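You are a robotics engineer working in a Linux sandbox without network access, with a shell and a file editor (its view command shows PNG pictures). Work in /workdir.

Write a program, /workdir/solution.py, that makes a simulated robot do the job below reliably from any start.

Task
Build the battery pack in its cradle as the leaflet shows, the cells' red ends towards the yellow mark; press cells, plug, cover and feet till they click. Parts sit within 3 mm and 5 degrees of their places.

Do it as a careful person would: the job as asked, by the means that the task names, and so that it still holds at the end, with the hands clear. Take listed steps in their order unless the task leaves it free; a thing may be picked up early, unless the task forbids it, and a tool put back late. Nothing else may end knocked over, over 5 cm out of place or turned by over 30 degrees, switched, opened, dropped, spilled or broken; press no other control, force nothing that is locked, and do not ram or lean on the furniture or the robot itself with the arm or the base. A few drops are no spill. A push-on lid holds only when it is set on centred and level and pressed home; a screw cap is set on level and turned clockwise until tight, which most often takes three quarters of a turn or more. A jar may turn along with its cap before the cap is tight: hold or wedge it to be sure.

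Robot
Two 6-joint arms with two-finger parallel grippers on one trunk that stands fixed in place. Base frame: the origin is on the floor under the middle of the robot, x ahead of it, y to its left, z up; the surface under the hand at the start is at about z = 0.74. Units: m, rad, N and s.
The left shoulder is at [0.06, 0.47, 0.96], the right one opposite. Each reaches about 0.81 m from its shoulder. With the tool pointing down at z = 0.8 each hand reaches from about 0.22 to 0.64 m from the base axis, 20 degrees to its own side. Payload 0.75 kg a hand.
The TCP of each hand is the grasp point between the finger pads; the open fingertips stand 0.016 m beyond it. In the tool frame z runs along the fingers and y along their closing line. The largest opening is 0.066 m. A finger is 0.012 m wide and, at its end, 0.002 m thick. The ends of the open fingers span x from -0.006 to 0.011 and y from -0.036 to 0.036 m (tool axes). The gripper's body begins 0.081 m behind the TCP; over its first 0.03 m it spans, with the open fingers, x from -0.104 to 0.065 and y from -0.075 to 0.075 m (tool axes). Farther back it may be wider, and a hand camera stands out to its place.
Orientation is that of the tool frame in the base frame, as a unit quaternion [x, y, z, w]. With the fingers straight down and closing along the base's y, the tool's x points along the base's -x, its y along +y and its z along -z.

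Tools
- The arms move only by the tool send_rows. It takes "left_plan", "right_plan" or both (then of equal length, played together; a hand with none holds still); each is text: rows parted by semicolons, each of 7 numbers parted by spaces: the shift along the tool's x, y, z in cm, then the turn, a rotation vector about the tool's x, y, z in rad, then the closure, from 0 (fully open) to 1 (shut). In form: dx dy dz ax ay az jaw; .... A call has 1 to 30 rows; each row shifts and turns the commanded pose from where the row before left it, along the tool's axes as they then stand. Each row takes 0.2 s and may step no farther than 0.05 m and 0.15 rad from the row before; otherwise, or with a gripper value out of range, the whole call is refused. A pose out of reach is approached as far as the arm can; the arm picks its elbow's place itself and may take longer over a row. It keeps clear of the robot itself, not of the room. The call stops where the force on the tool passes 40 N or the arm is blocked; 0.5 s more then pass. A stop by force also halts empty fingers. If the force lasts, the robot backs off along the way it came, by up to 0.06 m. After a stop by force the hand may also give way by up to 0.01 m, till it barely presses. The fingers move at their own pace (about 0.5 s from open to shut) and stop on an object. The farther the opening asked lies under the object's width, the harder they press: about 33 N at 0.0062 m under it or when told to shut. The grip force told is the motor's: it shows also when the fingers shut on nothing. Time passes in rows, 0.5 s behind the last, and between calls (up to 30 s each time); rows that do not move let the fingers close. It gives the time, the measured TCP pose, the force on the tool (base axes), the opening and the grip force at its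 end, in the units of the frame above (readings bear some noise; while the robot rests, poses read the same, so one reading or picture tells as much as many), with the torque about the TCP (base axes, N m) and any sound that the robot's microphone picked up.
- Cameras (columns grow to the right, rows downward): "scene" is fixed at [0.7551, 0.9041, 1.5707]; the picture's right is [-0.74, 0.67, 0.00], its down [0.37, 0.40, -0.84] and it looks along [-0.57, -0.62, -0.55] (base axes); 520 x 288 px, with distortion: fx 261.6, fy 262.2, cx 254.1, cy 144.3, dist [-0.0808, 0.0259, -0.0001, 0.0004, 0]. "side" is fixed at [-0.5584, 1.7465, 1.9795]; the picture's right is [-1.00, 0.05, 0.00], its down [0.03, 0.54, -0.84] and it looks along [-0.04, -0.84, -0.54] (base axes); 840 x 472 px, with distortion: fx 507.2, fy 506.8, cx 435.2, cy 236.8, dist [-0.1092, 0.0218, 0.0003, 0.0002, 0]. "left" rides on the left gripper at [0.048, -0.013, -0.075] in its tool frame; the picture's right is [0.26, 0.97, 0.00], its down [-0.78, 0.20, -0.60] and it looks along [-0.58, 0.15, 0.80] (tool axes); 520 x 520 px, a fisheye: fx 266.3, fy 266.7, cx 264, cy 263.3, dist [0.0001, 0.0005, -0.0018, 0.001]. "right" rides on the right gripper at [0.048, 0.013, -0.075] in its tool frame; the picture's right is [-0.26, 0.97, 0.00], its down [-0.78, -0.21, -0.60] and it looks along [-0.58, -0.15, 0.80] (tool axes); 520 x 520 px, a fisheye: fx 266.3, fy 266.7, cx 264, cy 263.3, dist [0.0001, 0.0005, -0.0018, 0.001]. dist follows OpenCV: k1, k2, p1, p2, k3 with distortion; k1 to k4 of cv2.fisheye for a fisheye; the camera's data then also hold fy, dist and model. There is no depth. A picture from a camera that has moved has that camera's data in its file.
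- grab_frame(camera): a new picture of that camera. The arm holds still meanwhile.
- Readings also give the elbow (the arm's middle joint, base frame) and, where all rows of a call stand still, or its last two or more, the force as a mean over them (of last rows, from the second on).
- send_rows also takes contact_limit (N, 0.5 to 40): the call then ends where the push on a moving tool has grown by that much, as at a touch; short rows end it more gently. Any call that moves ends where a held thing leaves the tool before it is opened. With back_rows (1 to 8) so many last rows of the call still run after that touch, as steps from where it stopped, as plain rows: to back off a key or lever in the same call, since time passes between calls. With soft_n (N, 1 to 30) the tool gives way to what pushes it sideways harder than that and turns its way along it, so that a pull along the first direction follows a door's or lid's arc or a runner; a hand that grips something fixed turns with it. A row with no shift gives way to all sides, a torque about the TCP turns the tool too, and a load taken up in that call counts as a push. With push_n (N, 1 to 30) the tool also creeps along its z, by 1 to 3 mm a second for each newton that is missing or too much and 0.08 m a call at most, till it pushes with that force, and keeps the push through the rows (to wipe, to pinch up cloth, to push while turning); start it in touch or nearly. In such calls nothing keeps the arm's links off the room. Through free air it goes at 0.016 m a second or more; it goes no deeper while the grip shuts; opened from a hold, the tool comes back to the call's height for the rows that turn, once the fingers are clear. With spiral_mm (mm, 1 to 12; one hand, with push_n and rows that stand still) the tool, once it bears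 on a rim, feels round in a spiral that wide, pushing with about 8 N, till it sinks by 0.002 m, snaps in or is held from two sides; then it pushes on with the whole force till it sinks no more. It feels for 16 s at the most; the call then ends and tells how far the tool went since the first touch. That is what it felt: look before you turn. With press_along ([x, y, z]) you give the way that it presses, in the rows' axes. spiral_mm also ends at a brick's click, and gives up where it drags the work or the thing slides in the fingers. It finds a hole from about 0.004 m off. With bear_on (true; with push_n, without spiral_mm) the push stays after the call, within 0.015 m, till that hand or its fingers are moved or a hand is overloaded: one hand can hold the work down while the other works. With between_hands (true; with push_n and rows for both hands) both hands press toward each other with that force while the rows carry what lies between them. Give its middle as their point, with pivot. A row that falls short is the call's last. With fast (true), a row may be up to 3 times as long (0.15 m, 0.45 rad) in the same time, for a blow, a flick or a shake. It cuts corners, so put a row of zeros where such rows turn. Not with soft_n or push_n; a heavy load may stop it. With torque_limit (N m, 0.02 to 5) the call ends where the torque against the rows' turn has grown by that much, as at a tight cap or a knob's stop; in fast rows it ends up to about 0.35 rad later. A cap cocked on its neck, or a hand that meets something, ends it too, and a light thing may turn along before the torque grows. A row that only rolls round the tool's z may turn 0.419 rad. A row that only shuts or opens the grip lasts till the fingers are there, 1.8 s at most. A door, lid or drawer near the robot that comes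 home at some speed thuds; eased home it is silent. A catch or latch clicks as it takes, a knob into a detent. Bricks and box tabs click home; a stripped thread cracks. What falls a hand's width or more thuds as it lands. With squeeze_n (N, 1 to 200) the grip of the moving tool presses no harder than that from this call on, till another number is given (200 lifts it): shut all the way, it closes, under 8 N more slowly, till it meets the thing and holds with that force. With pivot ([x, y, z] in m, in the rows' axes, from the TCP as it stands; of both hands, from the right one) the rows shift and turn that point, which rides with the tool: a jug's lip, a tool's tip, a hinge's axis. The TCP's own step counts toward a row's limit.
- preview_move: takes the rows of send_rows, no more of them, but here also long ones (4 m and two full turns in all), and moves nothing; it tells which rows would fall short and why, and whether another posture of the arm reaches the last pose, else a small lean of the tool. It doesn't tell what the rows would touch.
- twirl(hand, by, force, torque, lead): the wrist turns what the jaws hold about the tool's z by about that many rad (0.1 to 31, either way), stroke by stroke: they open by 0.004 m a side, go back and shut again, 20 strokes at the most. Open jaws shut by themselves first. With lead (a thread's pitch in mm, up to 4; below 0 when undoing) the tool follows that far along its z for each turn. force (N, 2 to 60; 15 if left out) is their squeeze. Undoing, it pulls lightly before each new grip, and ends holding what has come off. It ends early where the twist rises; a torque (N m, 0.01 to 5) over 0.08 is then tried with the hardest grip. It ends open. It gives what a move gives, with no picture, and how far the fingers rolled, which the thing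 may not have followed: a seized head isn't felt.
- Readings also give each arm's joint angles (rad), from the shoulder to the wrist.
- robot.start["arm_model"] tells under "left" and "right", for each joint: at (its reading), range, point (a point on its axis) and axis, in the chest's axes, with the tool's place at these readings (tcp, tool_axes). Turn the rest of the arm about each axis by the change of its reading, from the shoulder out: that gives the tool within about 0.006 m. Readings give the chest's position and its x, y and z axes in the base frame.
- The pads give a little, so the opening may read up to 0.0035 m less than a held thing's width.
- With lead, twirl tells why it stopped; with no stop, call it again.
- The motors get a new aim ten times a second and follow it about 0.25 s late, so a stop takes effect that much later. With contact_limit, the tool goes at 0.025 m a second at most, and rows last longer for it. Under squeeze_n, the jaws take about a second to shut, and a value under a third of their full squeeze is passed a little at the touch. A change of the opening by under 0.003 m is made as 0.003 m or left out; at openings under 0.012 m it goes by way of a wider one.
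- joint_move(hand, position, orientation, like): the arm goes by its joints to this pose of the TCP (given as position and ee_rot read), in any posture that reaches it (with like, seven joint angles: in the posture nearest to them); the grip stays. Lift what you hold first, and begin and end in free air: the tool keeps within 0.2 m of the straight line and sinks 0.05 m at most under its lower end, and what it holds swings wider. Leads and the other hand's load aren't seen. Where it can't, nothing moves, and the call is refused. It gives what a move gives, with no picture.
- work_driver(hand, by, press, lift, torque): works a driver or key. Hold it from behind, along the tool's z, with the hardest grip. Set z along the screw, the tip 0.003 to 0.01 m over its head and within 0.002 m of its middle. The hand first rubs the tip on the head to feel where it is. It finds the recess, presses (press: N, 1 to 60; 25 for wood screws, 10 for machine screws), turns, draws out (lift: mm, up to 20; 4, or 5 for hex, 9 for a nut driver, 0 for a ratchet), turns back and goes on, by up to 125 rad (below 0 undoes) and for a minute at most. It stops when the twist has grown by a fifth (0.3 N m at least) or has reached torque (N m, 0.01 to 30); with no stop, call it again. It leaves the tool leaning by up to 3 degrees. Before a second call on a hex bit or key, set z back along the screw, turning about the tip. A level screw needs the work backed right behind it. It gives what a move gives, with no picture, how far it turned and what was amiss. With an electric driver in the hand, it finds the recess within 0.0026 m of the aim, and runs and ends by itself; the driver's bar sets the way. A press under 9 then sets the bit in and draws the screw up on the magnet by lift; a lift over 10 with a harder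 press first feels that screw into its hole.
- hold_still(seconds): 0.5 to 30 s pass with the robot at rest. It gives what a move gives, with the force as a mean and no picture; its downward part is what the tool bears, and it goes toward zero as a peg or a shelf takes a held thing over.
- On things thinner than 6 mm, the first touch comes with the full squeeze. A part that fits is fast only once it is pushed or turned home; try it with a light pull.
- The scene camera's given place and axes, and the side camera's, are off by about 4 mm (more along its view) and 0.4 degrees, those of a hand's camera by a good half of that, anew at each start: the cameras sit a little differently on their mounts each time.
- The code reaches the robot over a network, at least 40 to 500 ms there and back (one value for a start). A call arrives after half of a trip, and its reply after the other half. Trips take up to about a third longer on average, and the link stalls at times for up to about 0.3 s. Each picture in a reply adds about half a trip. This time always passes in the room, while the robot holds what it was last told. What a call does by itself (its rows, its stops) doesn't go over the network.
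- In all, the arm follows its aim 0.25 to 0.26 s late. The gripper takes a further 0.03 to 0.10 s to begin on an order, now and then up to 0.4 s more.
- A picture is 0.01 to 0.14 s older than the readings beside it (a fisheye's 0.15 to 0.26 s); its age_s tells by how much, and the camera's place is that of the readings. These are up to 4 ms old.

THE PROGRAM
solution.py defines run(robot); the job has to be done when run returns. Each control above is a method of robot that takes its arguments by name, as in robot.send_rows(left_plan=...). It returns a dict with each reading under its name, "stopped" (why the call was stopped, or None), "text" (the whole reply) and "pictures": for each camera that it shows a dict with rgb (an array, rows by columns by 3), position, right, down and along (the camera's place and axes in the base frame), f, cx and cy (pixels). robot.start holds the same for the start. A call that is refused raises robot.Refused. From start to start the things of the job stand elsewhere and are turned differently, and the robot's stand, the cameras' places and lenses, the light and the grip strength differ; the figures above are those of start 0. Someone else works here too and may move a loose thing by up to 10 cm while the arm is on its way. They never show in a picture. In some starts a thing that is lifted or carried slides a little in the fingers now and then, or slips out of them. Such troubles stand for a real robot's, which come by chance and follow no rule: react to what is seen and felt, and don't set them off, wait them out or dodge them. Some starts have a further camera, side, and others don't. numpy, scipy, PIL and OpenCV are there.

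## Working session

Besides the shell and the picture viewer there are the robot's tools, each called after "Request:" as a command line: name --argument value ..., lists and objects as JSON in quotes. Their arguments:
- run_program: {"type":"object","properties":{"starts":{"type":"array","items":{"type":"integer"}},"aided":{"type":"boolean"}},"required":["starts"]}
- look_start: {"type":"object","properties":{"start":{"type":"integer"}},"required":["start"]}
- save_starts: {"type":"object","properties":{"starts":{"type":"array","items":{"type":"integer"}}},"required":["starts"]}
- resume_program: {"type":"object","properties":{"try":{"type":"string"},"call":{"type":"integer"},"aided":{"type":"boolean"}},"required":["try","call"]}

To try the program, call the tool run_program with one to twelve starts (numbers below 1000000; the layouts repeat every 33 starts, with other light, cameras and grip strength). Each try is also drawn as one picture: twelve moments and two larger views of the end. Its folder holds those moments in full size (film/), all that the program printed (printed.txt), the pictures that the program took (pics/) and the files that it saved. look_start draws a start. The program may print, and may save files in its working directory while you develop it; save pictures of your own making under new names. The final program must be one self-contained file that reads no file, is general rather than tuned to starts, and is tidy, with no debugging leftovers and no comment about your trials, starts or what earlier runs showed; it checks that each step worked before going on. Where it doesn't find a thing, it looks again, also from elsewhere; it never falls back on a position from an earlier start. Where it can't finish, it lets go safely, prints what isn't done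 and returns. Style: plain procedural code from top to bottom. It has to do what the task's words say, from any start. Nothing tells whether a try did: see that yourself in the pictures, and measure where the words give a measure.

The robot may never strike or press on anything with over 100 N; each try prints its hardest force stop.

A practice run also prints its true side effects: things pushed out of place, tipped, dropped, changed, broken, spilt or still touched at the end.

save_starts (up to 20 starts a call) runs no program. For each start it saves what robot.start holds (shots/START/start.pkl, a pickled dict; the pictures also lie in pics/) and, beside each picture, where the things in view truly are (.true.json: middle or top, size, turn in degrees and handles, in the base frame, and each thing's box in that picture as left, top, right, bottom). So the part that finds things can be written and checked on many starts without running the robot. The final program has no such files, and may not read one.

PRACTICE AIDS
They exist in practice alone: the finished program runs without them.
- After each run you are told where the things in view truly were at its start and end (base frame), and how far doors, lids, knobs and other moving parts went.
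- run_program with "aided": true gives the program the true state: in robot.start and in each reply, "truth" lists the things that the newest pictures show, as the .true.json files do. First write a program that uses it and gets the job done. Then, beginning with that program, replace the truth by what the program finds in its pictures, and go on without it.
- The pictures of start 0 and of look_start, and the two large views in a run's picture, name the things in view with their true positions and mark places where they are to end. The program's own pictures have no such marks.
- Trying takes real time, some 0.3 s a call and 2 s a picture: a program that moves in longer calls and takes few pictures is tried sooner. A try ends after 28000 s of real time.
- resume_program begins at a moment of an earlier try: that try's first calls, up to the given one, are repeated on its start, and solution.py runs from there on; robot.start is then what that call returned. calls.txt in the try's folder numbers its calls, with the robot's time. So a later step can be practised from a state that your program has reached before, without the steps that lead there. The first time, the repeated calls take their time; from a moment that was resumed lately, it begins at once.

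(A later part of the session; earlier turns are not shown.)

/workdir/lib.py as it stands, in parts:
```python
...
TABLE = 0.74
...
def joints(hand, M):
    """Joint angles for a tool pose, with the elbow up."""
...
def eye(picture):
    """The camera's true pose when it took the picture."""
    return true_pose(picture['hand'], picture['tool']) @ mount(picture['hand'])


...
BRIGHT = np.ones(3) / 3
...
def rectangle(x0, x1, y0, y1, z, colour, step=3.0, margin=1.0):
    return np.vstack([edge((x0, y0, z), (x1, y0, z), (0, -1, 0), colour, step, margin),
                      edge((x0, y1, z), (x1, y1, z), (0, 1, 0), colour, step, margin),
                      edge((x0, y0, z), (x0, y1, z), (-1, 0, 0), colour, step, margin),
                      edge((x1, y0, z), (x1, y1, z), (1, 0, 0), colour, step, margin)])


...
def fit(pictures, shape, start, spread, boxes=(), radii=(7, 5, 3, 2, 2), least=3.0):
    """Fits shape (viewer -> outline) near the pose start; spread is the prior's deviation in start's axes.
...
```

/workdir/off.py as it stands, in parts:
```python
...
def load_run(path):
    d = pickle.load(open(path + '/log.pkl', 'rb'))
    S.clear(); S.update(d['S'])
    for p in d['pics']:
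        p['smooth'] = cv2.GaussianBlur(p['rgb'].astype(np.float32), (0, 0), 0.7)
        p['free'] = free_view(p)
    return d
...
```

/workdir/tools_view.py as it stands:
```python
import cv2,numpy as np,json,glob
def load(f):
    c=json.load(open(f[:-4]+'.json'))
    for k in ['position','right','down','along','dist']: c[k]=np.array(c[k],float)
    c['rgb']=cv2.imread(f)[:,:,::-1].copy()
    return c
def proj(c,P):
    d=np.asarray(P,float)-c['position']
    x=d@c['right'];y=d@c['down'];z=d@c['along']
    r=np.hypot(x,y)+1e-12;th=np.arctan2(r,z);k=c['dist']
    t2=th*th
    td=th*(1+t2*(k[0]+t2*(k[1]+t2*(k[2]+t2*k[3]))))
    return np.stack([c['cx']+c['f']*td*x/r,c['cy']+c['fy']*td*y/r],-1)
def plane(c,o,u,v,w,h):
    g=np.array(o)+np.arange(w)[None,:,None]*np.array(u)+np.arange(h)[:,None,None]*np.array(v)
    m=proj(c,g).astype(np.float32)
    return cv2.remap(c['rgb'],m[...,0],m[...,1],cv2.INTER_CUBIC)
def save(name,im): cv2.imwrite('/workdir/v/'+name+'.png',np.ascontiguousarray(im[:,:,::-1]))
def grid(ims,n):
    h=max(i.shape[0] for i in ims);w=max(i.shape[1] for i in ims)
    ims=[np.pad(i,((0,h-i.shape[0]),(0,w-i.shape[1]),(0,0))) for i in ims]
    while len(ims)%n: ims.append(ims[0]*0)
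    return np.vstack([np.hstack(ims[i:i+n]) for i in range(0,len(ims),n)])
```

```bash
cd /workdir && ls runs/017_start3; tail -12 runs/017_start3/notes.txt | cut -c1-170; grep -n "PLAN shell" -A45 runs/017_start3/notes.txt | cut -c1-170 | head -50
```

```text
notes.txt
pics
printed.txt
solution.py
[568|104]   SAID stops so far: 1, the hardest at 40 N
[569|104]   SAID stops so far: 1, the hardest at 40 N
[570|104]   SAID stops so far: 1, the hardest at 40 N
[571|104]   SAID stops so far: 1, the hardest at 40 N
[572|104]   SAID stops so far: 1, the hardest at 40 N
[574|104]   SAID stops so far: 1, the hardest at 40 N
[574|105]  track True [ 1.3 -0.2  3.2  0.   0.2  0.1] 84 0.99
[574|105] PLAN cell right seat0 cost 1.1 lean 13 6 from [373.7  90.2 752.2] to [ 524.2 -164.5  760.3]
[581|105]   SAID stops so far: 1, the hardest at 40 N
[586|105]   SAID stops so far: 1, the hardest at 40 N
[586|106]  track True [ 2.3  0.2 -0.4  0.  -0.6  0.4] 81 0.95
[618|106]   SAID stops so far: 1, the hardest at 40 N
16:[94|17] PLAN shell left spot cost 7.1 lean 6 6 from [483.7 139.4 742.4] to [435. 135. 740.]
17-[104|17] ANCHOR left [466.3 140.3 808.5]
18-[121|25] SURVEY 1116112
19-[136|25] TAKE False 
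20:[136|25] PLAN shell left spot cost 7.0 lean 0 0 from [483.8 139.  742. ] to [435. 135. 740.]
21-[145|26]  track True [ 0.2  0.3  0.8 -0.4 -0.4 -0.1] 187 0.95
22-[146|26]  settle [-0.  -0.5 -2.4] [0.  0.1 0.1]
23-[146|27]  track True [ 0.6 -0.3 -0.8 -0.5 -0.1 -0. ] 186 0.97
24-[147|27]  settle [0.1 0.3 0. ] [-0.2  0.1  0.2]
25-[149|27]  settle [-0.7  1.6 -0.7] [ 0.3  0.2 -0.1]
26-[152|28]  grip True [-0.8 -0.1  0.7 -0.3 -0.4 -0. ] [(165, 0.99), (165, 0.99)] w 57.3
27-[152|28] TAKE True [-10.3   0.1   0.2 -18.9   0.1   1.7]
28-[160|29]  grip True [-0.1  0.1  0.   0.  -0.1  0. ] [(166, 0.99), (165, 0.99)] w 57.3
29-[168|30]  track True [ 1.7 -6.   2.7  0.1 -0.2  0.2] 183 0.98
30:[168|30] PLAN shell right seat0 cost 4.9 lean 29 29 from [431.8 140.4 742.7] to [539.1 -95.3 747.6]
31-[182|31]  track True [ 2.1 -0.2 -0.4  0.   0.4  0. ] 224 0.99
32-[183|31]  settle [ 0.1 -0.6 -1.5] [-0.2 -0.   0.1]
33-[183|32]  track True [-0.  -0.4  0.1 -0.   0.1  0. ] 227 1.00
34-[184|32]  settle [0.5 0.8 3.2] [ 0.1  0.1 -0.2]
35-[189|32]  settle [-0.5  1.1  1.5] [0.2 0.1 0.3]
36-[192|33]  grip True [-0.5  0.4  1.3  0.2  0.9 -0.4] [(173, 1.0), (172, 0.99)] w 57.2
37-[192|33] TAKE True [70.6  0.1  5.8 78.9  0.2  2.8]
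38-[203|33]   STOP stopped in row 16 (right hand): the held thing left the tool; the commanded pose is now the measured one
39-[222|41] SURVEY 1116112
40-[235|41] PUT shell False
41:[235|41] PLAN shell right seat0 cost 2.8 lean 0 0 from [480.  -73.4 746.2] to [539.1 -95.3 747.6]
42-[243|41] ANCHOR right [ 531.3 -125.5  841.5]
43-[263|49] SURVEY 1116112
44-[274|49] TAKE False 
45:[274|49] PLAN shell right seat0 cost 3.0 lean 0 0 from [478.2 -71.5 747. ] to [539.1 -95.3 747.6]
46-[278|50]  track True [-1.2 -0.2  1.2 -0.1  0.2  0.1] 163 1.00
47-[280|50]  settle [-0.4  0.3  2. ] [ 0.2 -0.  -0.3]
48-[280|51]  track True [ 0.1  0.1  0.4 -0.1 -0.  -0. ] 154 0.99
49-[281|51]  settle [0.9 0.2 1.5] [ 0.3 -0.3  0.3]
50-[282|51]  settle [ 0.2 -1.2 -1.1] [-0.2  0.  -0.1]
51-[285|52]  grip True [-0.8  0.1 -0.1 -0.4 -0.2 -0.2] [(114, 0.9), (113, 0.9)] w 57.3
52-[285|52] TAKE True [72.4  0.2 -0.  81.1  0.2  1.4]
53-[288|52] ANCHOR right [ 520.5 -168.2  769.3]
54-[309|60] SURVEY 1116112
55-[320|60] PUT shell False
56:[320|60] PLAN shell right seat0 cost 8.9 lean 10 11 from [490.7 -90.2 748. ] to [539.1 -95.3 747.6]
57-[328|61]  track True [-0.5 -0.7  2.1  0.4 -0.7  0.1] 164 0.81
58-[329|61]  settle [ 1.3 -0.9  0.2] [-0.2  0.1  0.1]
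59-[329|62]  track True [-0.4  0.3 -0.3  0.3 -0.1 -0. ] 157 0.79
60-[330|62]  settle [ 1.  -0.6  0.7] [-0.2 -0.1 -0. ]
61-[333|62]  settle [0.5 0.8 1.2] [ 0.1 -0.1 -0.2]
62-[336|63]  grip True [-0.5  0.5 -0.   2.9 -0.1  0. ] [(160, 0.92), (162, 0.94)] w 57.1
63-[336|63] TAKE True [ 3.8 -0.3  2.5 -4.4 -0.2  5.7]
64-[338|64]  grip True [-0.   0.  -0.2  1.1  0.  -0. ] [(166, 0.95), (164, 0.94)] w 57.1
65-[338|64]  station [-0.   0.3 -0.1  0.  -0.  -0. ] [(39, 0.97)]
```

```bash
cd /workdir && grep -v "stops so far" runs/017_start3/notes.txt | sed -n 65,100p | cut -c1-150; echo; grep -v "stops so far" runs/017_start0/notes.txt | grep -A28 "PLAN shell" | sed -n 1,60p | cut -c1-150
```

```text
[338|64]  station [-0.   0.3 -0.1  0.  -0.  -0. ] [(39, 0.97)]
[340|64]  settle [-0.1 -0.1  2.1] [ 0.  -0.3  0. ]
[340|65]  grip True [ 0.  -0.  -0.   0.1 -0.  -0. ] [(157, 0.9), (156, 0.89)] w 57.1
[340|65]  station [-0.   0.2 -0.1  0.   0.   0.1] [(36, 1.0)]
[342|65]  settle [-0.1 -0.7 -1.9] [ 0.   0.  -0.1]
[345|65]   STOP stopped in row 4 (right hand): the force on the tool passed its limit at 40 N (the readings are from after the stop); the commanded po
[345|65]   push 3 [-3.1  3.9  9.3] -0.7
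[345|65] LOWER jammed
[347|66]  grip True [-0.6 -0.   0.  -0.3 -0.3  0. ] [(163, 0.94), (159, 0.91)] w 57.1
[347|66]  station [-0.   0.5 -0.1  0.   0.   0.1] [(29, 0.97)]
[348|66]  settle [0.2 2.6 0.3] [ 0.1 -0.3  0.1]
[348|67]  grip True [-0.3  0.  -0.   0.2  0.  -0. ] [(153, 0.87), (154, 0.88)] w 57.1
[348|67]  station [-0.   0.  -0.   0.   0.   0.1] [(35, 1.0)]
[350|67]  settle [0.1 0.3 2.1] [ 0.1  0.2 -0.1]
[354|67]   push 3 [-3.7  6.3 16.8] 2.4
[355|67]   push 8 [-1.9  4.2  8.7] 1.4
[355|67] LOWER jammed
[357|68]  grip True [-0.  -0.   0.  -0.1 -0.   0. ] [(160, 0.91), (160, 0.91)] w 57.1
[357|68]  station [ 0.   0.4 -0.1  0.   0.   0.1] [(30, 0.97)]
[358|68]  settle [ 0.7 -0.1 -1.9] [-0.  0.  0.]
[358|69]  grip True [-0.  0.  0. -0.  0.  0.] [(155, 0.89), (155, 0.89)] w 57.1
[358|69]  station [-0.1  0.2  0.5  0.   0.1 -0. ] [(65, 0.8)]
[362|69]  settle [ 1.3 -0.6  2.7] [ 0.1 -0.3 -0.2]
[366|69]   push 3 [-3.2  1.3  4.9] 6.3
[367|69]   push 8 [-1.9  0.   0.2] 7.5
[367|69] LOWER in
[375|70]  station [ 0.5 -0.4  0.1  0.1 -0.1  0.2] [(174, 1.0)]
[375|70]  offset [-0.6  0.5  0.2  0.2 -0.2 -0. ] 259 0.91
[375|70] PUT shell True
[375|70] PLAN cell right seat1 cost 0.1 lean 6 9 from [348.2 -14.7 756. ] to [554.1 -94.9 760.3]
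[384|71]  track True [-0.4 -0.6  0.   0.   0.1  0.2] 85 1.00
[385|71]  settle [1.  0.7 3.7] [ 0.3 -0.5  0.1]
[385|72]  track True [-0.4 -0.2 -0.1  0.   0.5 -0. ] 84 0.99
[386|72]  settle [ 1.  -0.4  0. ] [ 0.  -0.1 -0.2]
[389|72]  settle [1.  0.4 0.6] [ 0.  -0.3 -0. ]
[392|73]  grip True [-0.3 -0.1  0.4  0.   0.3 -0.3] [(55, 1.0), (55, 1.0)] w 16.9

[238|35] PLAN shell left seat0 cost 3.4 lean 35 36 from [386.1 115.2 739.2] to [491.4 -83.5 745.5]
[247|36]  track True [-0.3  0.1  0.3  0.5 -0.2  0.1] 283 0.99
[249|36]  settle [ 0.5  1.2 -1.1] [-0.3  0.2  0.1]
[249|37]  track True [-0.1 -0.1  0.2 -0.  -0.1 -0. ] 281 0.99
[252|37]  settle [-0.2  0.2 -0.9] [ 0.1  0.2 -0. ]
[258|37]  settle [ 1.  -0.7  1.4] [-0.1 -0.5 -0. ]
[262|38]  grip True [ 1.2 -0.4  0.1  0.1 -0.2 -0.2] [(226, 1.0), (226, 1.0)] w 57.3
[262|38] TAKE True [-10.6   0.3   7.2 -18.4   0.3   3.2]
[274|39]  grip True [-0.1 -0.  -0.1 -0.   0.1  0.1] [(221, 0.97), (221, 0.97)] w 57.3
[274|39]  station [ 0.   0.1  0.   0.   0.  -0.1] [(43, 0.98)]
[276|39]  settle [-0.2 -0.2  1.4] [ 0.  -0.3  0.2]
[276|40]  grip True [ 0.1  0.  -0.   0.   0.  -0. ] [(223, 0.98), (223, 0.98)] w 57.3
[276|40]  station [ 0.  -0.3  0.5 -0.   0.1 -0.2] [(104, 0.83)]
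[282|40]  settle [-1.7  3.3 -4.5] [0.7 0.3 0.5]
[285|40]   push 3 [-7.2 -2.5  3.9] 10.2
[287|40]   push 8 [-9.6 -3.6  3.8] 15.6
[287|40] LOWER jammed
[289|41]  grip True [-0.   0.1 -0.1  0.2  0.5  0.2] [(223, 0.97), (223, 0.97)] w 57.3
[289|41]  station [-0.1 -0.5  0.2 -0.   0.  -0.1] [(40, 0.95)]
[292|41] ANCHOR left [490.  -37.9 765.4]
[293|41]  settle [-0.4 18.3 -8.8] [ 2.4  0.4 -0.9]
[293|41] LOWER lost
[319|49] SURVEY 1116112
[334|49] PUT shell False
[334|49] PLAN shell right seat0 cost 8.2 lean 7 6 from [479.6 -55.6 747.2] to [491.4 -83.5 745.5]
[339|50]  track True [-0.9 -0.4  2.6 -0.6  0.2 -0. ] 268 0.93
[342|50]  settle [-1.6 -0.5 -2.1] [-0.3  0.3  0.4]
[342|51]  track True [-0.3  0.   0.1 -0.3  0.1 -0. ] 253 0.92
[344|51]  settle [-0.6  0.4 -1.2] [-0.1  0.1 -0.1]
[345|51]  settle [0.3 0.7 1.1] [ 0.   0.1 -0.2]
[349|52]  grip True [-0.4 -0.4  0.3  0.4  0.3  0.8] [(240, 0.98), (240, 0.98)] w 57.3
[349|52] TAKE True [48.6 -0.2  1.8 40.1 -0.1  4.1]
[352|53]  grip True [-0.   0.  -0.   0.1  0.   0. ] [(239, 0.97), (240, 0.98)] w 57.3
[352|53]  station [ 0.   0.1 -0.   0.   0.   0. ] [(51, 1.0)]
[354|53]  settle [ 0.3 -0.1 -0.6] [-0.   0.2 -0.1]
[354|54]  grip True [ 0.1 -0.  -0.  -0.1 -0.   0. ] [(232, 0.94), (232, 0.94)] w 57.3
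[354|54]  station [0.  0.4 0.6 0.  0.  0. ] [(64, 0.6)]
[356|54]  settle [ 0.  -0.7 -0.3] [-0.1  0.   0.3]
[360|54]   push 3 [-2.2  0.4  3.8] 4.0
[362|54]   push 8 [-2.1  0.5  3. ] 12.9
[362|54] LOWER in
[372|55]  station [ 0.1  0.3  0.5  0.1 -0.   0. ] [(175, 1.0)]
[372|55]  offset [-0.1  0.1  0.1  0.5 -0.2  0.1] 232 0.91
[372|55] PUT shell True
[372|55] PLAN cell right seat1 cost 0.0 lean 4 6 from [ 542.7 -375.4  746.9] to [506.  -83.1 758.2]
[377|56]  track True [-0.9 -0.1  1.5  0.   1.   0. ] 76 0.89
[379|56]  settle [1.7 0.3 7. ] [ 0.1 -0.6  0.1]
[379|57]  track True [ 0.2 -0.1  0.7 -0.  -0.1 -0.1] 81 0.95
[382|57]  settle [0.3 0.5 2.1] [ 0.3 -0.3 -0.3]
[385|57]  settle [ 0.3  0.2 -0.9] [-0.1 -0.1  0.1]
[388|58]  grip True [-0.2  0.1  1.2  0.   0.  -0.2] [(48, 0.94), (48, 0.94)] w 16.8
[388|58] TAKE True [ 4.5 -0.1 -5.3 -4.1 -0.2 -3. ]
[394|59]  grip True [ 0.2 -0.2  0.3  0.  -0.1  0.2] [(48, 0.92), (49, 0.94)] w 16.8
```

```bash
cd /workdir && cat > t1.py <<'E'
from off import *
import glob
for f in sorted(glob.glob('runs/017_*/log.pkl')):
    d=pickle.load(open(f,'rb'))
    out=[]
    for i,p in enumerate(d['pics']):
        q=joints(p['hand'],p['tool'])
        if q[1]>1.14: out.append(f"{i}{p['hand'][0]}:{q[1]:.3f}/{q[2]:.2f}")
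    print(f[5:15],' '.join(out))
import json
s=pickle.load(open('shots/0/start.pkl','rb'))
print([ (j['range']) for j in s['arm_model']['left']['joints']] if 'joints' in s['arm_model']['left'] else s['arm_model']['left'])
E
./py t1.py; grep -c . runs/017_start0/calls.txt; sed -n 100,125p runs/017_start0/calls.txt | cut -c1-200
```

```text
017_start0 39l:1.206/0.61 40l:1.207/0.62 95r:1.145/0.61
017_start1 
017_start2 93r:1.149/0.65 94r:1.177/0.61 95r:1.146/0.67
017_start4 59r:1.149/0.66 60r:1.194/0.63 92r:1.154/0.73
017_start5 
017_start6 73l:1.158/0.59 74l:1.143/0.57 123l:1.160/0.58
017_start7 
017_start8 122l:1.168/0.70 143l:1.209/0.57
017_start9 62l:1.145/0.55 63l:1.211/0.52 64l:1.194/0.58 93r:1.147/0.68 101l:1.152/0.52 102l:1.196/0.52 103l:1.178/0.57
{'at': [1.09188, 0.59219, 0.0, 0.63321, 0.00035, 1.93121, 1.09031], 'range': [[-3.05433, 3.05433], [-1.81514, 1.22173], [0.0, 0.0], [0.03491, 3.10669], [-3.05433, 3.05433], [-1.8326, 2.19911], [-3.05433, 3.05433]], 'point': [[0.06, 0.47, -0.0481], [0.06, 0.47, 0.0], [0.06, 0.47, 0.0], [0.1599, 0.2776, 0.2157], [0.2467, 0.1105, 0.2834], [0.29, 0.027, 0.3173], [0.2893, 0.0284, 0.2126]], 'axis': [[0.0, 0.0, -1.0], [0.8875, 0.4609, 0.0], [0.0, 0.0, 0.0], [0.8875, 0.4609, 0.0], [-0.4336, 0.835, -0.3387], [0.8875, 0.4608, -0.0003], [0.0071, -0.013, 0.9999]], 'slides': [False, False, False, False, False, False, False], 'tcp': [0.2887, 0.0296, 0.1176], 'tool_axes': [[-1.0, 0.0008, 0.0063], [0.0008, 0.9999, 0.013], [-0.0063, 0.013, -0.9999]]}
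389
100 216.8 s grab_frame
101 219.8 s send_rows
102 220.3 s grab_frame
103 221.0 s grab_frame
104 224.1 s send_rows
105 224.6 s grab_frame
106 225.2 s grab_frame
107 238.1 s send_rows
108 245.1 s send_rows
109 246.7 s send_rows
110 247.1 s grab_frame
111 248.8 s send_rows
112 249.2 s grab_frame
113 250.8 s send_rows
114 252.3 s send_rows
115 254.2 s send_rows
116 255.6 s send_rows
117 257.0 s send_rows
118 258.3 s send_rows
119 260.3 s send_rows
120 262.3 s send_rows
121 262.7 s grab_frame
122 270.0 s send_rows
123 273.5 s send_rows
124 273.9 s grab_frame
125 275.8 s send_rows
```

```bash
cd /workdir && grep -H "grip False" runs/017_*/notes.txt | cut -c1-120; grep -v "stops so" runs/017_start4/notes.txt | grep -A32 "PLAN plug.*seat" | cut -c1-150
```

```text
runs/017_start1/notes.txt:[417|72]  grip False [0. 0. 0. 0. 0. 0.] [(33, 0.41), (32, 0.4)] w 0.4
runs/017_start1/notes.txt:[475|79]  grip False [0. 0. 0. 0. 0. 0.] [(1, 0.02), (25, 0.4)] w 39.1
runs/017_start2/notes.txt:[538|71]  grip False [0. 0. 0. 0. 0. 0.] [(27, 0.33), (33, 0.41)] w 2.9
runs/017_start4/notes.txt:[509|79]  grip False [0. 0. 0. 0. 0. 0.] [(18, 0.31), (17, 0.29)] w 39.1
runs/017_start5/notes.txt:[652|101]  grip False [0. 0. 0. 0. 0. 0.] [(28, 0.43), (27, 0.42)] w 0.4
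runs/017_start6/notes.txt:[455|71]  grip False [0. 0. 0. 0. 0. 0.] [(24, 0.35), (24, 0.36)] w 0.5
runs/017_start6/notes.txt:[520|80]  grip False [0. 0. 0. 0. 0. 0.] [(24, 0.41), (25, 0.42)] w 39.3
runs/017_start8/notes.txt:[949|129]  grip False [0. 0. 0. 0. 0. 0.] [(25, 0.41), (25, 0.41)] w 39.1
runs/017_start8/notes.txt:[1030|143]  grip False [0. 0. 0. 0. 0. 0.] [(9, 0.15), (12, 0.2)] w 39.1
[619|96] PLAN plug right seat0 cost 0.1 lean 6 6 from [ 479.6 -280.7  750.4] to [493.7 -60.1 758.9]
[632|97]  track True [ 0.4  0.2  0.8  0.2  0.1 -0. ] 98 1.00
[634|97]  settle [0.5 0.1 2.5] [ 0.4 -0.4  0.1]
[634|98]  track True [-0.1  0.2 -0.2  0.1  0.2 -0. ] 98 1.00
[638|98]  settle [ 1.1 -0.2  0.2] [ 0.  -0.  -0.1]
[640|98]  settle [ 0.6 -0.1 -0.3] [-0.1 -0.1 -0.1]
[644|99]  grip True [-0.5  0.1 -0.1  0.2  0.4  0.1] [(58, 0.97), (58, 0.97)] w 39.1
[644|99] TAKE True [ 4.4 -0.2 -6.2 -4.1 -0.2 -4. ]
[650|100]  grip True [ 0.1 -0.   0.2 -0.  -0.2 -0.1] [(59, 0.98), (59, 0.98)] w 39.1
[650|100]  station [-0.7  0.7  0.5  0.  -0.1 -0. ] [(116, 0.93), (114, 0.77)]
[655|100]  settle [ 0.4  0.1 -0.6] [ 0.   0.1 -0.3]
[655|101]  grip True [ 0.   0.1  0.1 -0.1 -0.2  0.1] [(60, 1.0), (60, 1.0)] w 39.1
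[655|101]  station [-0.7  0.5  0.7  0.  -0.1 -0. ] [(114, 0.93), (112, 0.77)]
[656|101]  settle [-0.2  0.4  1.4] [-0.   0.   0.1]
[660|101]   push 3 [-1.5  0.4  7.3] 11.4
[662|101]   push 8 [-1.5  0.5  7.2] 17.1
[662|101] LOWER jammed
[664|102]  grip True [-0.  -0.  -0.  -0.   0.1 -0.1] [(54, 0.9), (56, 0.93)] w 39.1
[664|102]  station [ 0.4  1.1  0.6  0.  -0.1  0.1] [(116, 0.91), (153, 1.0)]
[666|102]  settle [-0.6 -2.3  1.4] [ 0.1  0.1 -0.1]
[666|103]  grip True [ 0.  -0.   0.   0.  -0.1  0.1] [(56, 0.93), (56, 0.93)] w 39.1
[666|103]  station [-0.6  1.3  0.7  0.  -0.1  0. ] [(115, 0.93), (118, 0.96)]
[672|103]  settle [-0.2  3.5  3.8] [ 0.5 -0.2  0.1]
[676|103]   push 3 [-2.8  2.1  7.2] 11.0
[677|103]   push 8 [-2.5  2.8  7.1] 16.7
[677|103] LOWER jammed
[680|104]  grip True [-0.1 -0.  -0.1 -0.1 -0.1  0. ] [(60, 1.0), (60, 1.0)] w 39.1
[680|104]  station [ 0.2  1.3  0.5  0.  -0.1  0.2] [(108, 0.92), (138, 0.99)]
[682|104]  settle [-1.8 -1.  -2.3] [-0.1  0.2 -0.1]
[682|105]  grip True [ 0.   0.1  0.  -0.  -0.2  0.1] [(60, 1.0), (60, 1.0)] w 39.1
[682|105]  station [-0.5  1.2  0.4  0.  -0.1  0.2] [(116, 0.93), (118, 0.93)]
[686|105]  settle [0.2 0.6 0.7] [ 0.1  0.  -0. ]
[690|105]   push 3 [0.4 2.3 2.5] 10.1
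```

```bash
cd /workdir && ./py show.py runs/017_start4 101,102,79 1.3 3 && cp v/a.png v/b.png && ./py show.py runs/017_start1 72,79,123 1.3 3
```

```text
(no output)
```

View /workdir/v/b.png

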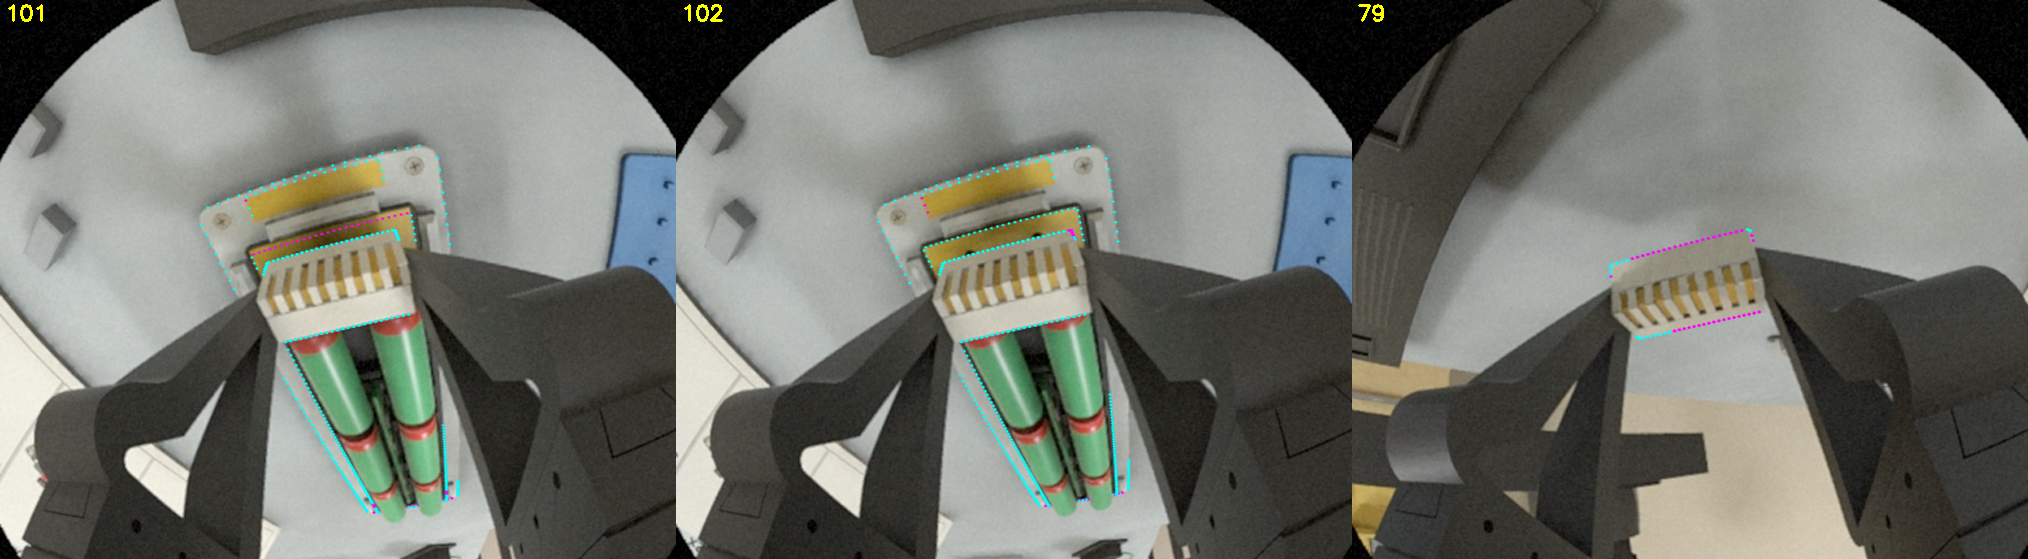

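View /workdir/v/a.png

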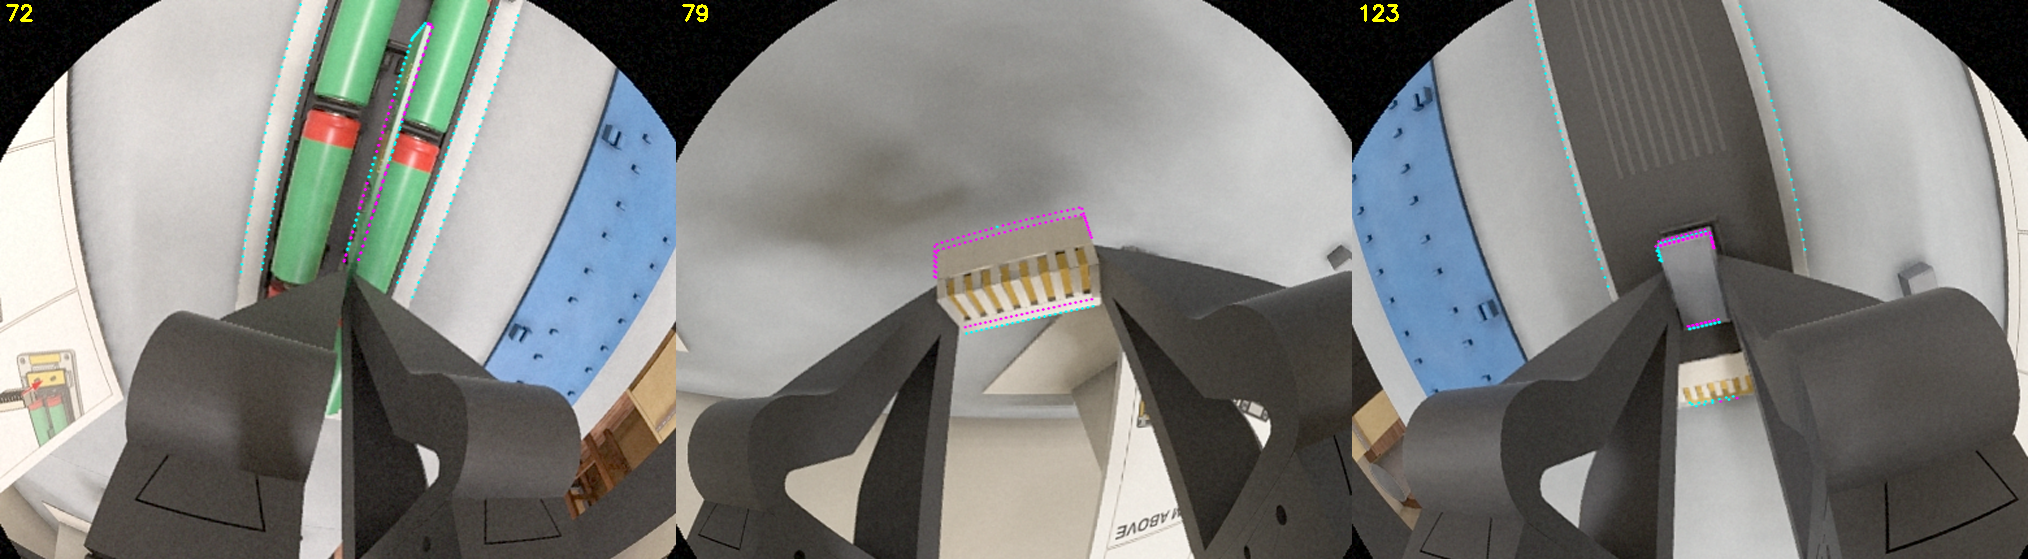

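```bash
cd /workdir && grep -H -B1 "track False" runs/017_*/notes.txt | grep -v "stops so" | cut -c10-150; cat > t1.py <<'E'
from off import *
import glob
res=[]
for f in sorted(glob.glob('runs/017_*/log.pkl')):
    d=load_run(f[:-8])
    for F in d['fits']:
        if F['shape']=='foot_shape' and len(F['pics'])==1 and len(F['boxes']) and F['start'][2,3]<0.75 and F['share']>0.6 and abs(F['spread'][2]-0.0012)<1e-6:
            p=d['pics'][F['pics'][0]]
            T=[t for t in p['truth'] if t['name']=='rubber foot']
            t=min(T,key=lambda t:np.linalg.norm(np.array(t['centre'][:2])-F['pose'][:2,3]))
            out=[]
            for (a,b) in ((11.6,6.7),(11.3,6.5),(11.3,6.7),(11.6,6.4)):
                sh=lambda v:rectangle(-a,a,-b,b,12,BRIGHT,1.2)
                r=fit([p],sh,F['pose'],[.003,.003,.01,.01,.01,.05],F['boxes'],(4,3,2,2),1.2)
                out.append(f"{(r['pose'][2,3]-TABLE)*1000:5.1f}/{r['count']}")
            print(f[9:15],F['pics'],'dist',int(np.linalg.norm(eye(p)[:3,3]-F['pose'][:3,3])*1000),'err',(F['pose'][:3,3]+[0,0,.006]-t['centre'])*1000,*out)
print(t)
E
./py t1.py
```

```text
start0/notes.txt-[192|26]  grip True [-0.2 -0.  -0.3  0.   0.5  0.2] [(53, 0.96), (55, 1.0)] w 16.8
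start0/notes.txt:[204|27]  track False [-6.1 10.1 -0.2 -0.  -0.  -9.2] 23 0.27

start1/notes.txt-[792|128]  grip True [ 0.1  0.1 -0.6 -0.   0.   0.1] [(34, 0.94), (11, 0.31), (34, 0.97), (11, 0.31)] w 21.7
start1/notes.txt:[801|129]  track False [-0.2  1.4 -0.2 -0.   0.   0.1] 29 0.48

start5/notes.txt-[693|106]  settle [-0.2  1.8 -0.4] [ 0.3  0.1 -0.3]
start5/notes.txt:[693|107]  track False [0. 0. 0. 0. 0. 0.] 0 0.00

start8/notes.txt:[1041|144]  track False [-2.8  7.   0.1 -0.2 -0.  -2.3] 34 0.35

start9/notes.txt-[224|34] PLAN cell left seat0 cost 0.2 lean 0 0 from [345.7  84.3 747.9] to [449.6  39.2 757.4]
start9/notes.txt:[233|35]  track False [11.3 -7.7 -0.2  0.  -0.1 10.1] 6 0.07
start0 [45] dist 615 err [ 272.89 -284.82    0.46]   0.5/39   0.5/37   0.5/39   0.6/37
start0 [42] dist 627 err [374.9  526.26   0.14]  -5.5/25   0.1/22   0.2/23  -5.6/25
start0 [86] dist 623 err [370.93 526.33  -0.34]  -1.4/25  -1.8/23  -1.4/23  -1.4/24
start0 [100] dist 616 err [ 272.32 -284.42    0.35]   0.4/41   0.5/37   0.4/40   0.6/39
start0 [105] dist 627 err [377.75 526.81   0.07]   0.1/29   0.1/29   0.2/27   0.2/31
start0 [113] dist 623 err [371.09 526.76  -0.31]  -0.9/25  -1.1/24  -1.0/24  -1.1/25
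start1 [6] dist 375 err [ 30.92 473.9    0.1 ]   0.7/41  -0.1/39  -0.1/40  -0.1/41
start1 [111] dist 380 err [ 35.65 468.43  -0.  ]  -1.4/45  -1.8/46  -1.8/48  -1.0/43
start1 [119] dist 163 err [-0.19 -5.23 -1.64]  -1.6/49   2.2/46   1.2/47  -0.2/53
start1 [120] dist 132 err [ 0.58 -4.96 -2.06]  -3.3/49  -0.2/44   0.1/42   0.8/48
start1 [125] dist 168 err [ 0.21 -4.86 -1.39]  -3.6/45  -0.7/43  -6.8/47   0.2/54
start1 [126] dist 128 err [ 0.51 -5.11 -1.46]  -1.5/50   1.6/45   2.5/44  -0.0/47
start1 [136] dist 378 err [127.73 430.53 -30.95]   0.7/42  -0.4/35   0.2/42  -0.1/32
start1 [138] dist 166 err [-1.67 -4.38 -2.07]  -7.4/58  -3.5/54  -3.3/46  -6.0/57
start1 [138] dist 167 err [-1.79 -4.28 -2.4 ]  -7.4/58  -3.6/54  -3.5/47  -6.1/57
start1 [139] dist 144 err [-1.69 -3.92 -4.  ]  -6.3/57  -2.8/52  -3.5/54  -5.2/57
start2 [6] dist 377 err [ 45.89 650.66   0.02]  -0.8/47  -1.5/48  -1.3/49  -1.0/45
start2 [6] dist 383 err [ 41.04 664.63   0.17]   1.1/42   0.7/39   1.3/40   0.3/33
start2 [7] dist 594 err [ 163.56 -402.76   -0.17]  -0.4/48  -0.7/45  -0.7/47  -0.6/47
start2 [97] dist 166 err [ 0.79 -3.08  0.31]   0.1/56   4.1/52   2.7/52   1.8/55
start2 [98] dist 138 err [ 0.63 -3.09 -0.39]  -1.2/51   2.2/46   2.9/46   1.1/50
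start2 [109] dist 383 err [122.3  428.04 -33.79]   0.8/53   1.4/48   1.1/52   0.9/49
start2 [111] dist 167 err [ 0.68 -0.84 -1.56]  -3.8/54   0.6/49  -2.9/52   2.5/43
start2 [112] dist 136 err [ 0.75 -0.57 -2.05]  -6.4/55  -3.0/51  -3.4/50  -5.9/48
start2 [112] dist 136 err [ 0.77 -0.56 -2.04]  -6.4/54  -3.0/51  -3.4/51  -6.0/47
start2 [125] dist 383 err [108.88 426.11 -30.89]   0.5/43  -0.2/34   0.1/37   0.4/38
start2 [133] dist 385 err [108.68 426.01 -30.85]   1.0/42  -0.1/45   0.5/38  -0.3/45
start2 [141] dist 386 err [108.84 425.94 -30.91]   0.3/39  -1.1/40  -0.8/39   0.0/39
start2 [149] dist 382 err [108.91 426.47 -30.91]  -0.1/43  -0.5/39  -0.6/41  -0.0/44
start2 [157] dist 383 err [109.75 425.98 -30.94]   0.0/41  -1.0/41  -0.3/38  -1.1/43
start2 [165] dist 381 err [109.26 426.09 -30.91]   1.2/44  -0.1/39   0.7/43   0.8/40
start4 [6] dist 371 err [ 19.54 522.93  -0.  ]  -0.7/44  -0.4/36  -0.1/41  -0.6/40
start4 [6] dist 376 err [ 14.48 535.95   0.02]  -0.5/42   0.0/40  -0.2/39  -0.2/42
start4 [86] dist 380 err [ 19.97 522.94   0.04]  -0.0/36  -0.5/31  -0.4/33  -0.3/35
start4 [86] dist 385 err [ 14.64 535.97  -0.03]  -1.1/47  -0.5/44  -0.3/46  -0.8/46
start4 [87] dist 652 err [ 201.22 -533.42    0.11]   3.7/37   3.5/36   3.4/36   3.3/36
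start4 [113] dist 175 err [ 2.03 -0.09 -1.75]   1.8/46   5.7/44   5.0/43   2.1/49
start4 [125] dist 380 err [120.39 439.42 -30.94]   0.3/37  -0.4/34  -0.2/34  -0.2/37
start4 [127] dist 165 err [ 2.21  0.1  -1.3 ]  -2.6/47   1.1/44  -0.3/47  -5.3/38
start4 [128] dist 141 err [ 3.03 -0.26 -2.53]  -7.2/56  -3.6/52  -5.7/50  -3.5/52
start4 [131] dist 141 err [ 2.52 -0.95 -1.03]  -2.9/42   0.2/44   0.6/40  -3.2/55
start4 [132] dist 164 err [ 1.22 -0.38 -1.93]  -4.4/53  -0.8/52  -1.4/48  -3.5/50
start4 [133] dist 140 err [ 0.89 -0.47 -1.99]  -1.8/51   1.4/48   0.2/50  -1.6/40
start5 [144] dist 162 err [ 0.55  1.   -1.37]  -0.6/58   2.9/54   1.8/54   2.1/50
start5 [145] dist 137 err [ 0.6   1.07 -1.14]  -0.7/41   2.4/38  -0.6/38   3.8/40
start5 [145] dist 137 err [ 0.61  1.08 -1.19]  -0.8/41   2.5/39  -0.6/39   3.8/40
start5 [150] dist 157 err [ 0.95  1.9  -1.37]  -1.2/46   2.7/43   0.4/45   3.9/44
start6 [88] dist 626 err [ 345.07 -232.68    0.04]  -0.1/49   0.1/45   0.0/48  -0.1/45
start6 [88] dist 613 err [ 337.21 -220.26   -0.12]  -2.2/42  -2.1/40  -2.3/42  -1.6/42
start6 [110] dist 176 err [-5.12 -3.39 -1.49]  -3.3/49   0.4/50  -0.8/45  -2.6/50
start6 [111] dist 142 err [-5.92 -3.64 -1.19]  -0.2/46   3.5/43   2.9/41   1.2/48
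start6 [116] dist 172 err [-9.17 -5.49 -3.19]  -2.6/50  -1.1/47  -4.5/47  -0.5/45
start6 [117] dist 142 err [-9.12 -5.45 -3.1 ]  -1.6/53   1.7/50  -3.2/47   0.2/50
start6 [120] dist 144 err [-1.84 -3.42 -0.17]  -0.4/55   2.8/51   2.6/50   0.6/43
start6 [121] dist 167 err [-1.17 -4.07 -0.76]  -4.5/57  -1.2/51  -1.9/56  -2.5/48
start6 [122] dist 137 err [-1.24 -4.59 -1.22]  -2.2/60   1.3/56  -0.6/54   1.5/54
start7 [7] dist 650 err [ 381.39 -339.43   -0.2 ]  -1.4/41  -1.2/37  -1.2/41  -1.3/40
start7 [42] dist 665 err [ 381.7  -338.66   -0.24]  -1.3/44  -1.3/41  -1.3/42  -0.9/44
start7 [50] dist 658 err [ 377.76 -335.9    -0.39]  -1.9/43  -1.8/41  -2.0/42  -1.8/45
start7 [58] dist 662 err [ 381.75 -337.79   -0.46]  -2.0/45  -2.0/40  -2.1/43  -1.8/43
start7 [66] dist 663 err [ 381.38 -338.52   -0.29]  -2.2/45  -2.5/41  -2.4/43  -2.3/43
start7 [74] dist 664 err [ 380.92 -339.08   -0.31]  -2.7/42  -2.8/41  -2.8/41  -2.7/42
start7 [82] dist 661 err [ 381.81 -336.54   -0.54]  -2.9/44  -2.7/42  -2.8/43  -2.6/45
start7 [79] dist 597 err [385.48 820.48   0.03]   0.1/37   0.0/35  -0.0/35   0.2/36
start7 [90] dist 661 err [ 382.5  -338.99   -0.16]  -1.3/44  -1.4/41  -1.5/42  -1.4/42
start8 [6] dist 371 err [ 70.86 608.67  -0.05]  -0.5/41  -0.8/41  -0.4/41  -1.2/40
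start8 [6] dist 377 err [ 67.29 622.5    0.16]   1.0/38   1.2/32   1.3/37   0.9/29
start8 [25] dist 386 err [ 65.72 612.93   0.11]   1.1/48   1.0/40   0.6/39   1.3/48
start8 [38] dist 378 err [ 70.45 608.66   0.05]   0.7/48  -0.4/47  -0.5/50   0.6/43
start8 [106] dist 378 err [ 71.07 608.28   0.18]   1.6/51   1.2/48   1.7/48   0.7/50
start8 [116] dist 377 err [ 70.36 607.87   0.15]   0.6/42   0.3/35   0.8/40   0.2/37
start8 [136] dist 381 err [ 65.91 613.21   0.01]  -0.4/46  -0.7/41  -0.6/42  -0.5/44
start8 [162] dist 384 err [ 65.74 612.96   0.07]   0.5/45   0.3/41   0.5/43   1.0/40
start8 [162] dist 396 err [103.99 607.8    0.09]   0.3/51   0.9/43   1.0/45   0.2/44
start8 [170] dist 383 err [ 70.44 608.36  -0.  ]  -0.2/49  -0.9/44  -0.9/48  -0.5/46
start8 [170] dist 395 err [104.57 607.87   0.12]   0.4/45   0.1/42   0.2/42   0.1/44
start9 [95] dist 163 err [-6.41 -0.18 -2.36]  -2.0/59   1.8/56   0.2/58  -0.4/55
start9 [96] dist 132 err [-6.36  0.05 -2.78]  -3.5/48  -0.5/42  -3.3/44   1.2/48
start9 [101] dist 163 err [-6.25 -0.84 -1.55]   0.2/59   4.2/55   2.3/58   2.5/56
{'name': 'rubber foot', 'centre': [0.568, 0.079, 0.746], 'size': [0.024, 0.014, 0.012], 'yaw': -66.0, 'tilt': 0, 'foot_top_z': [0.74, 0.752]}
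```

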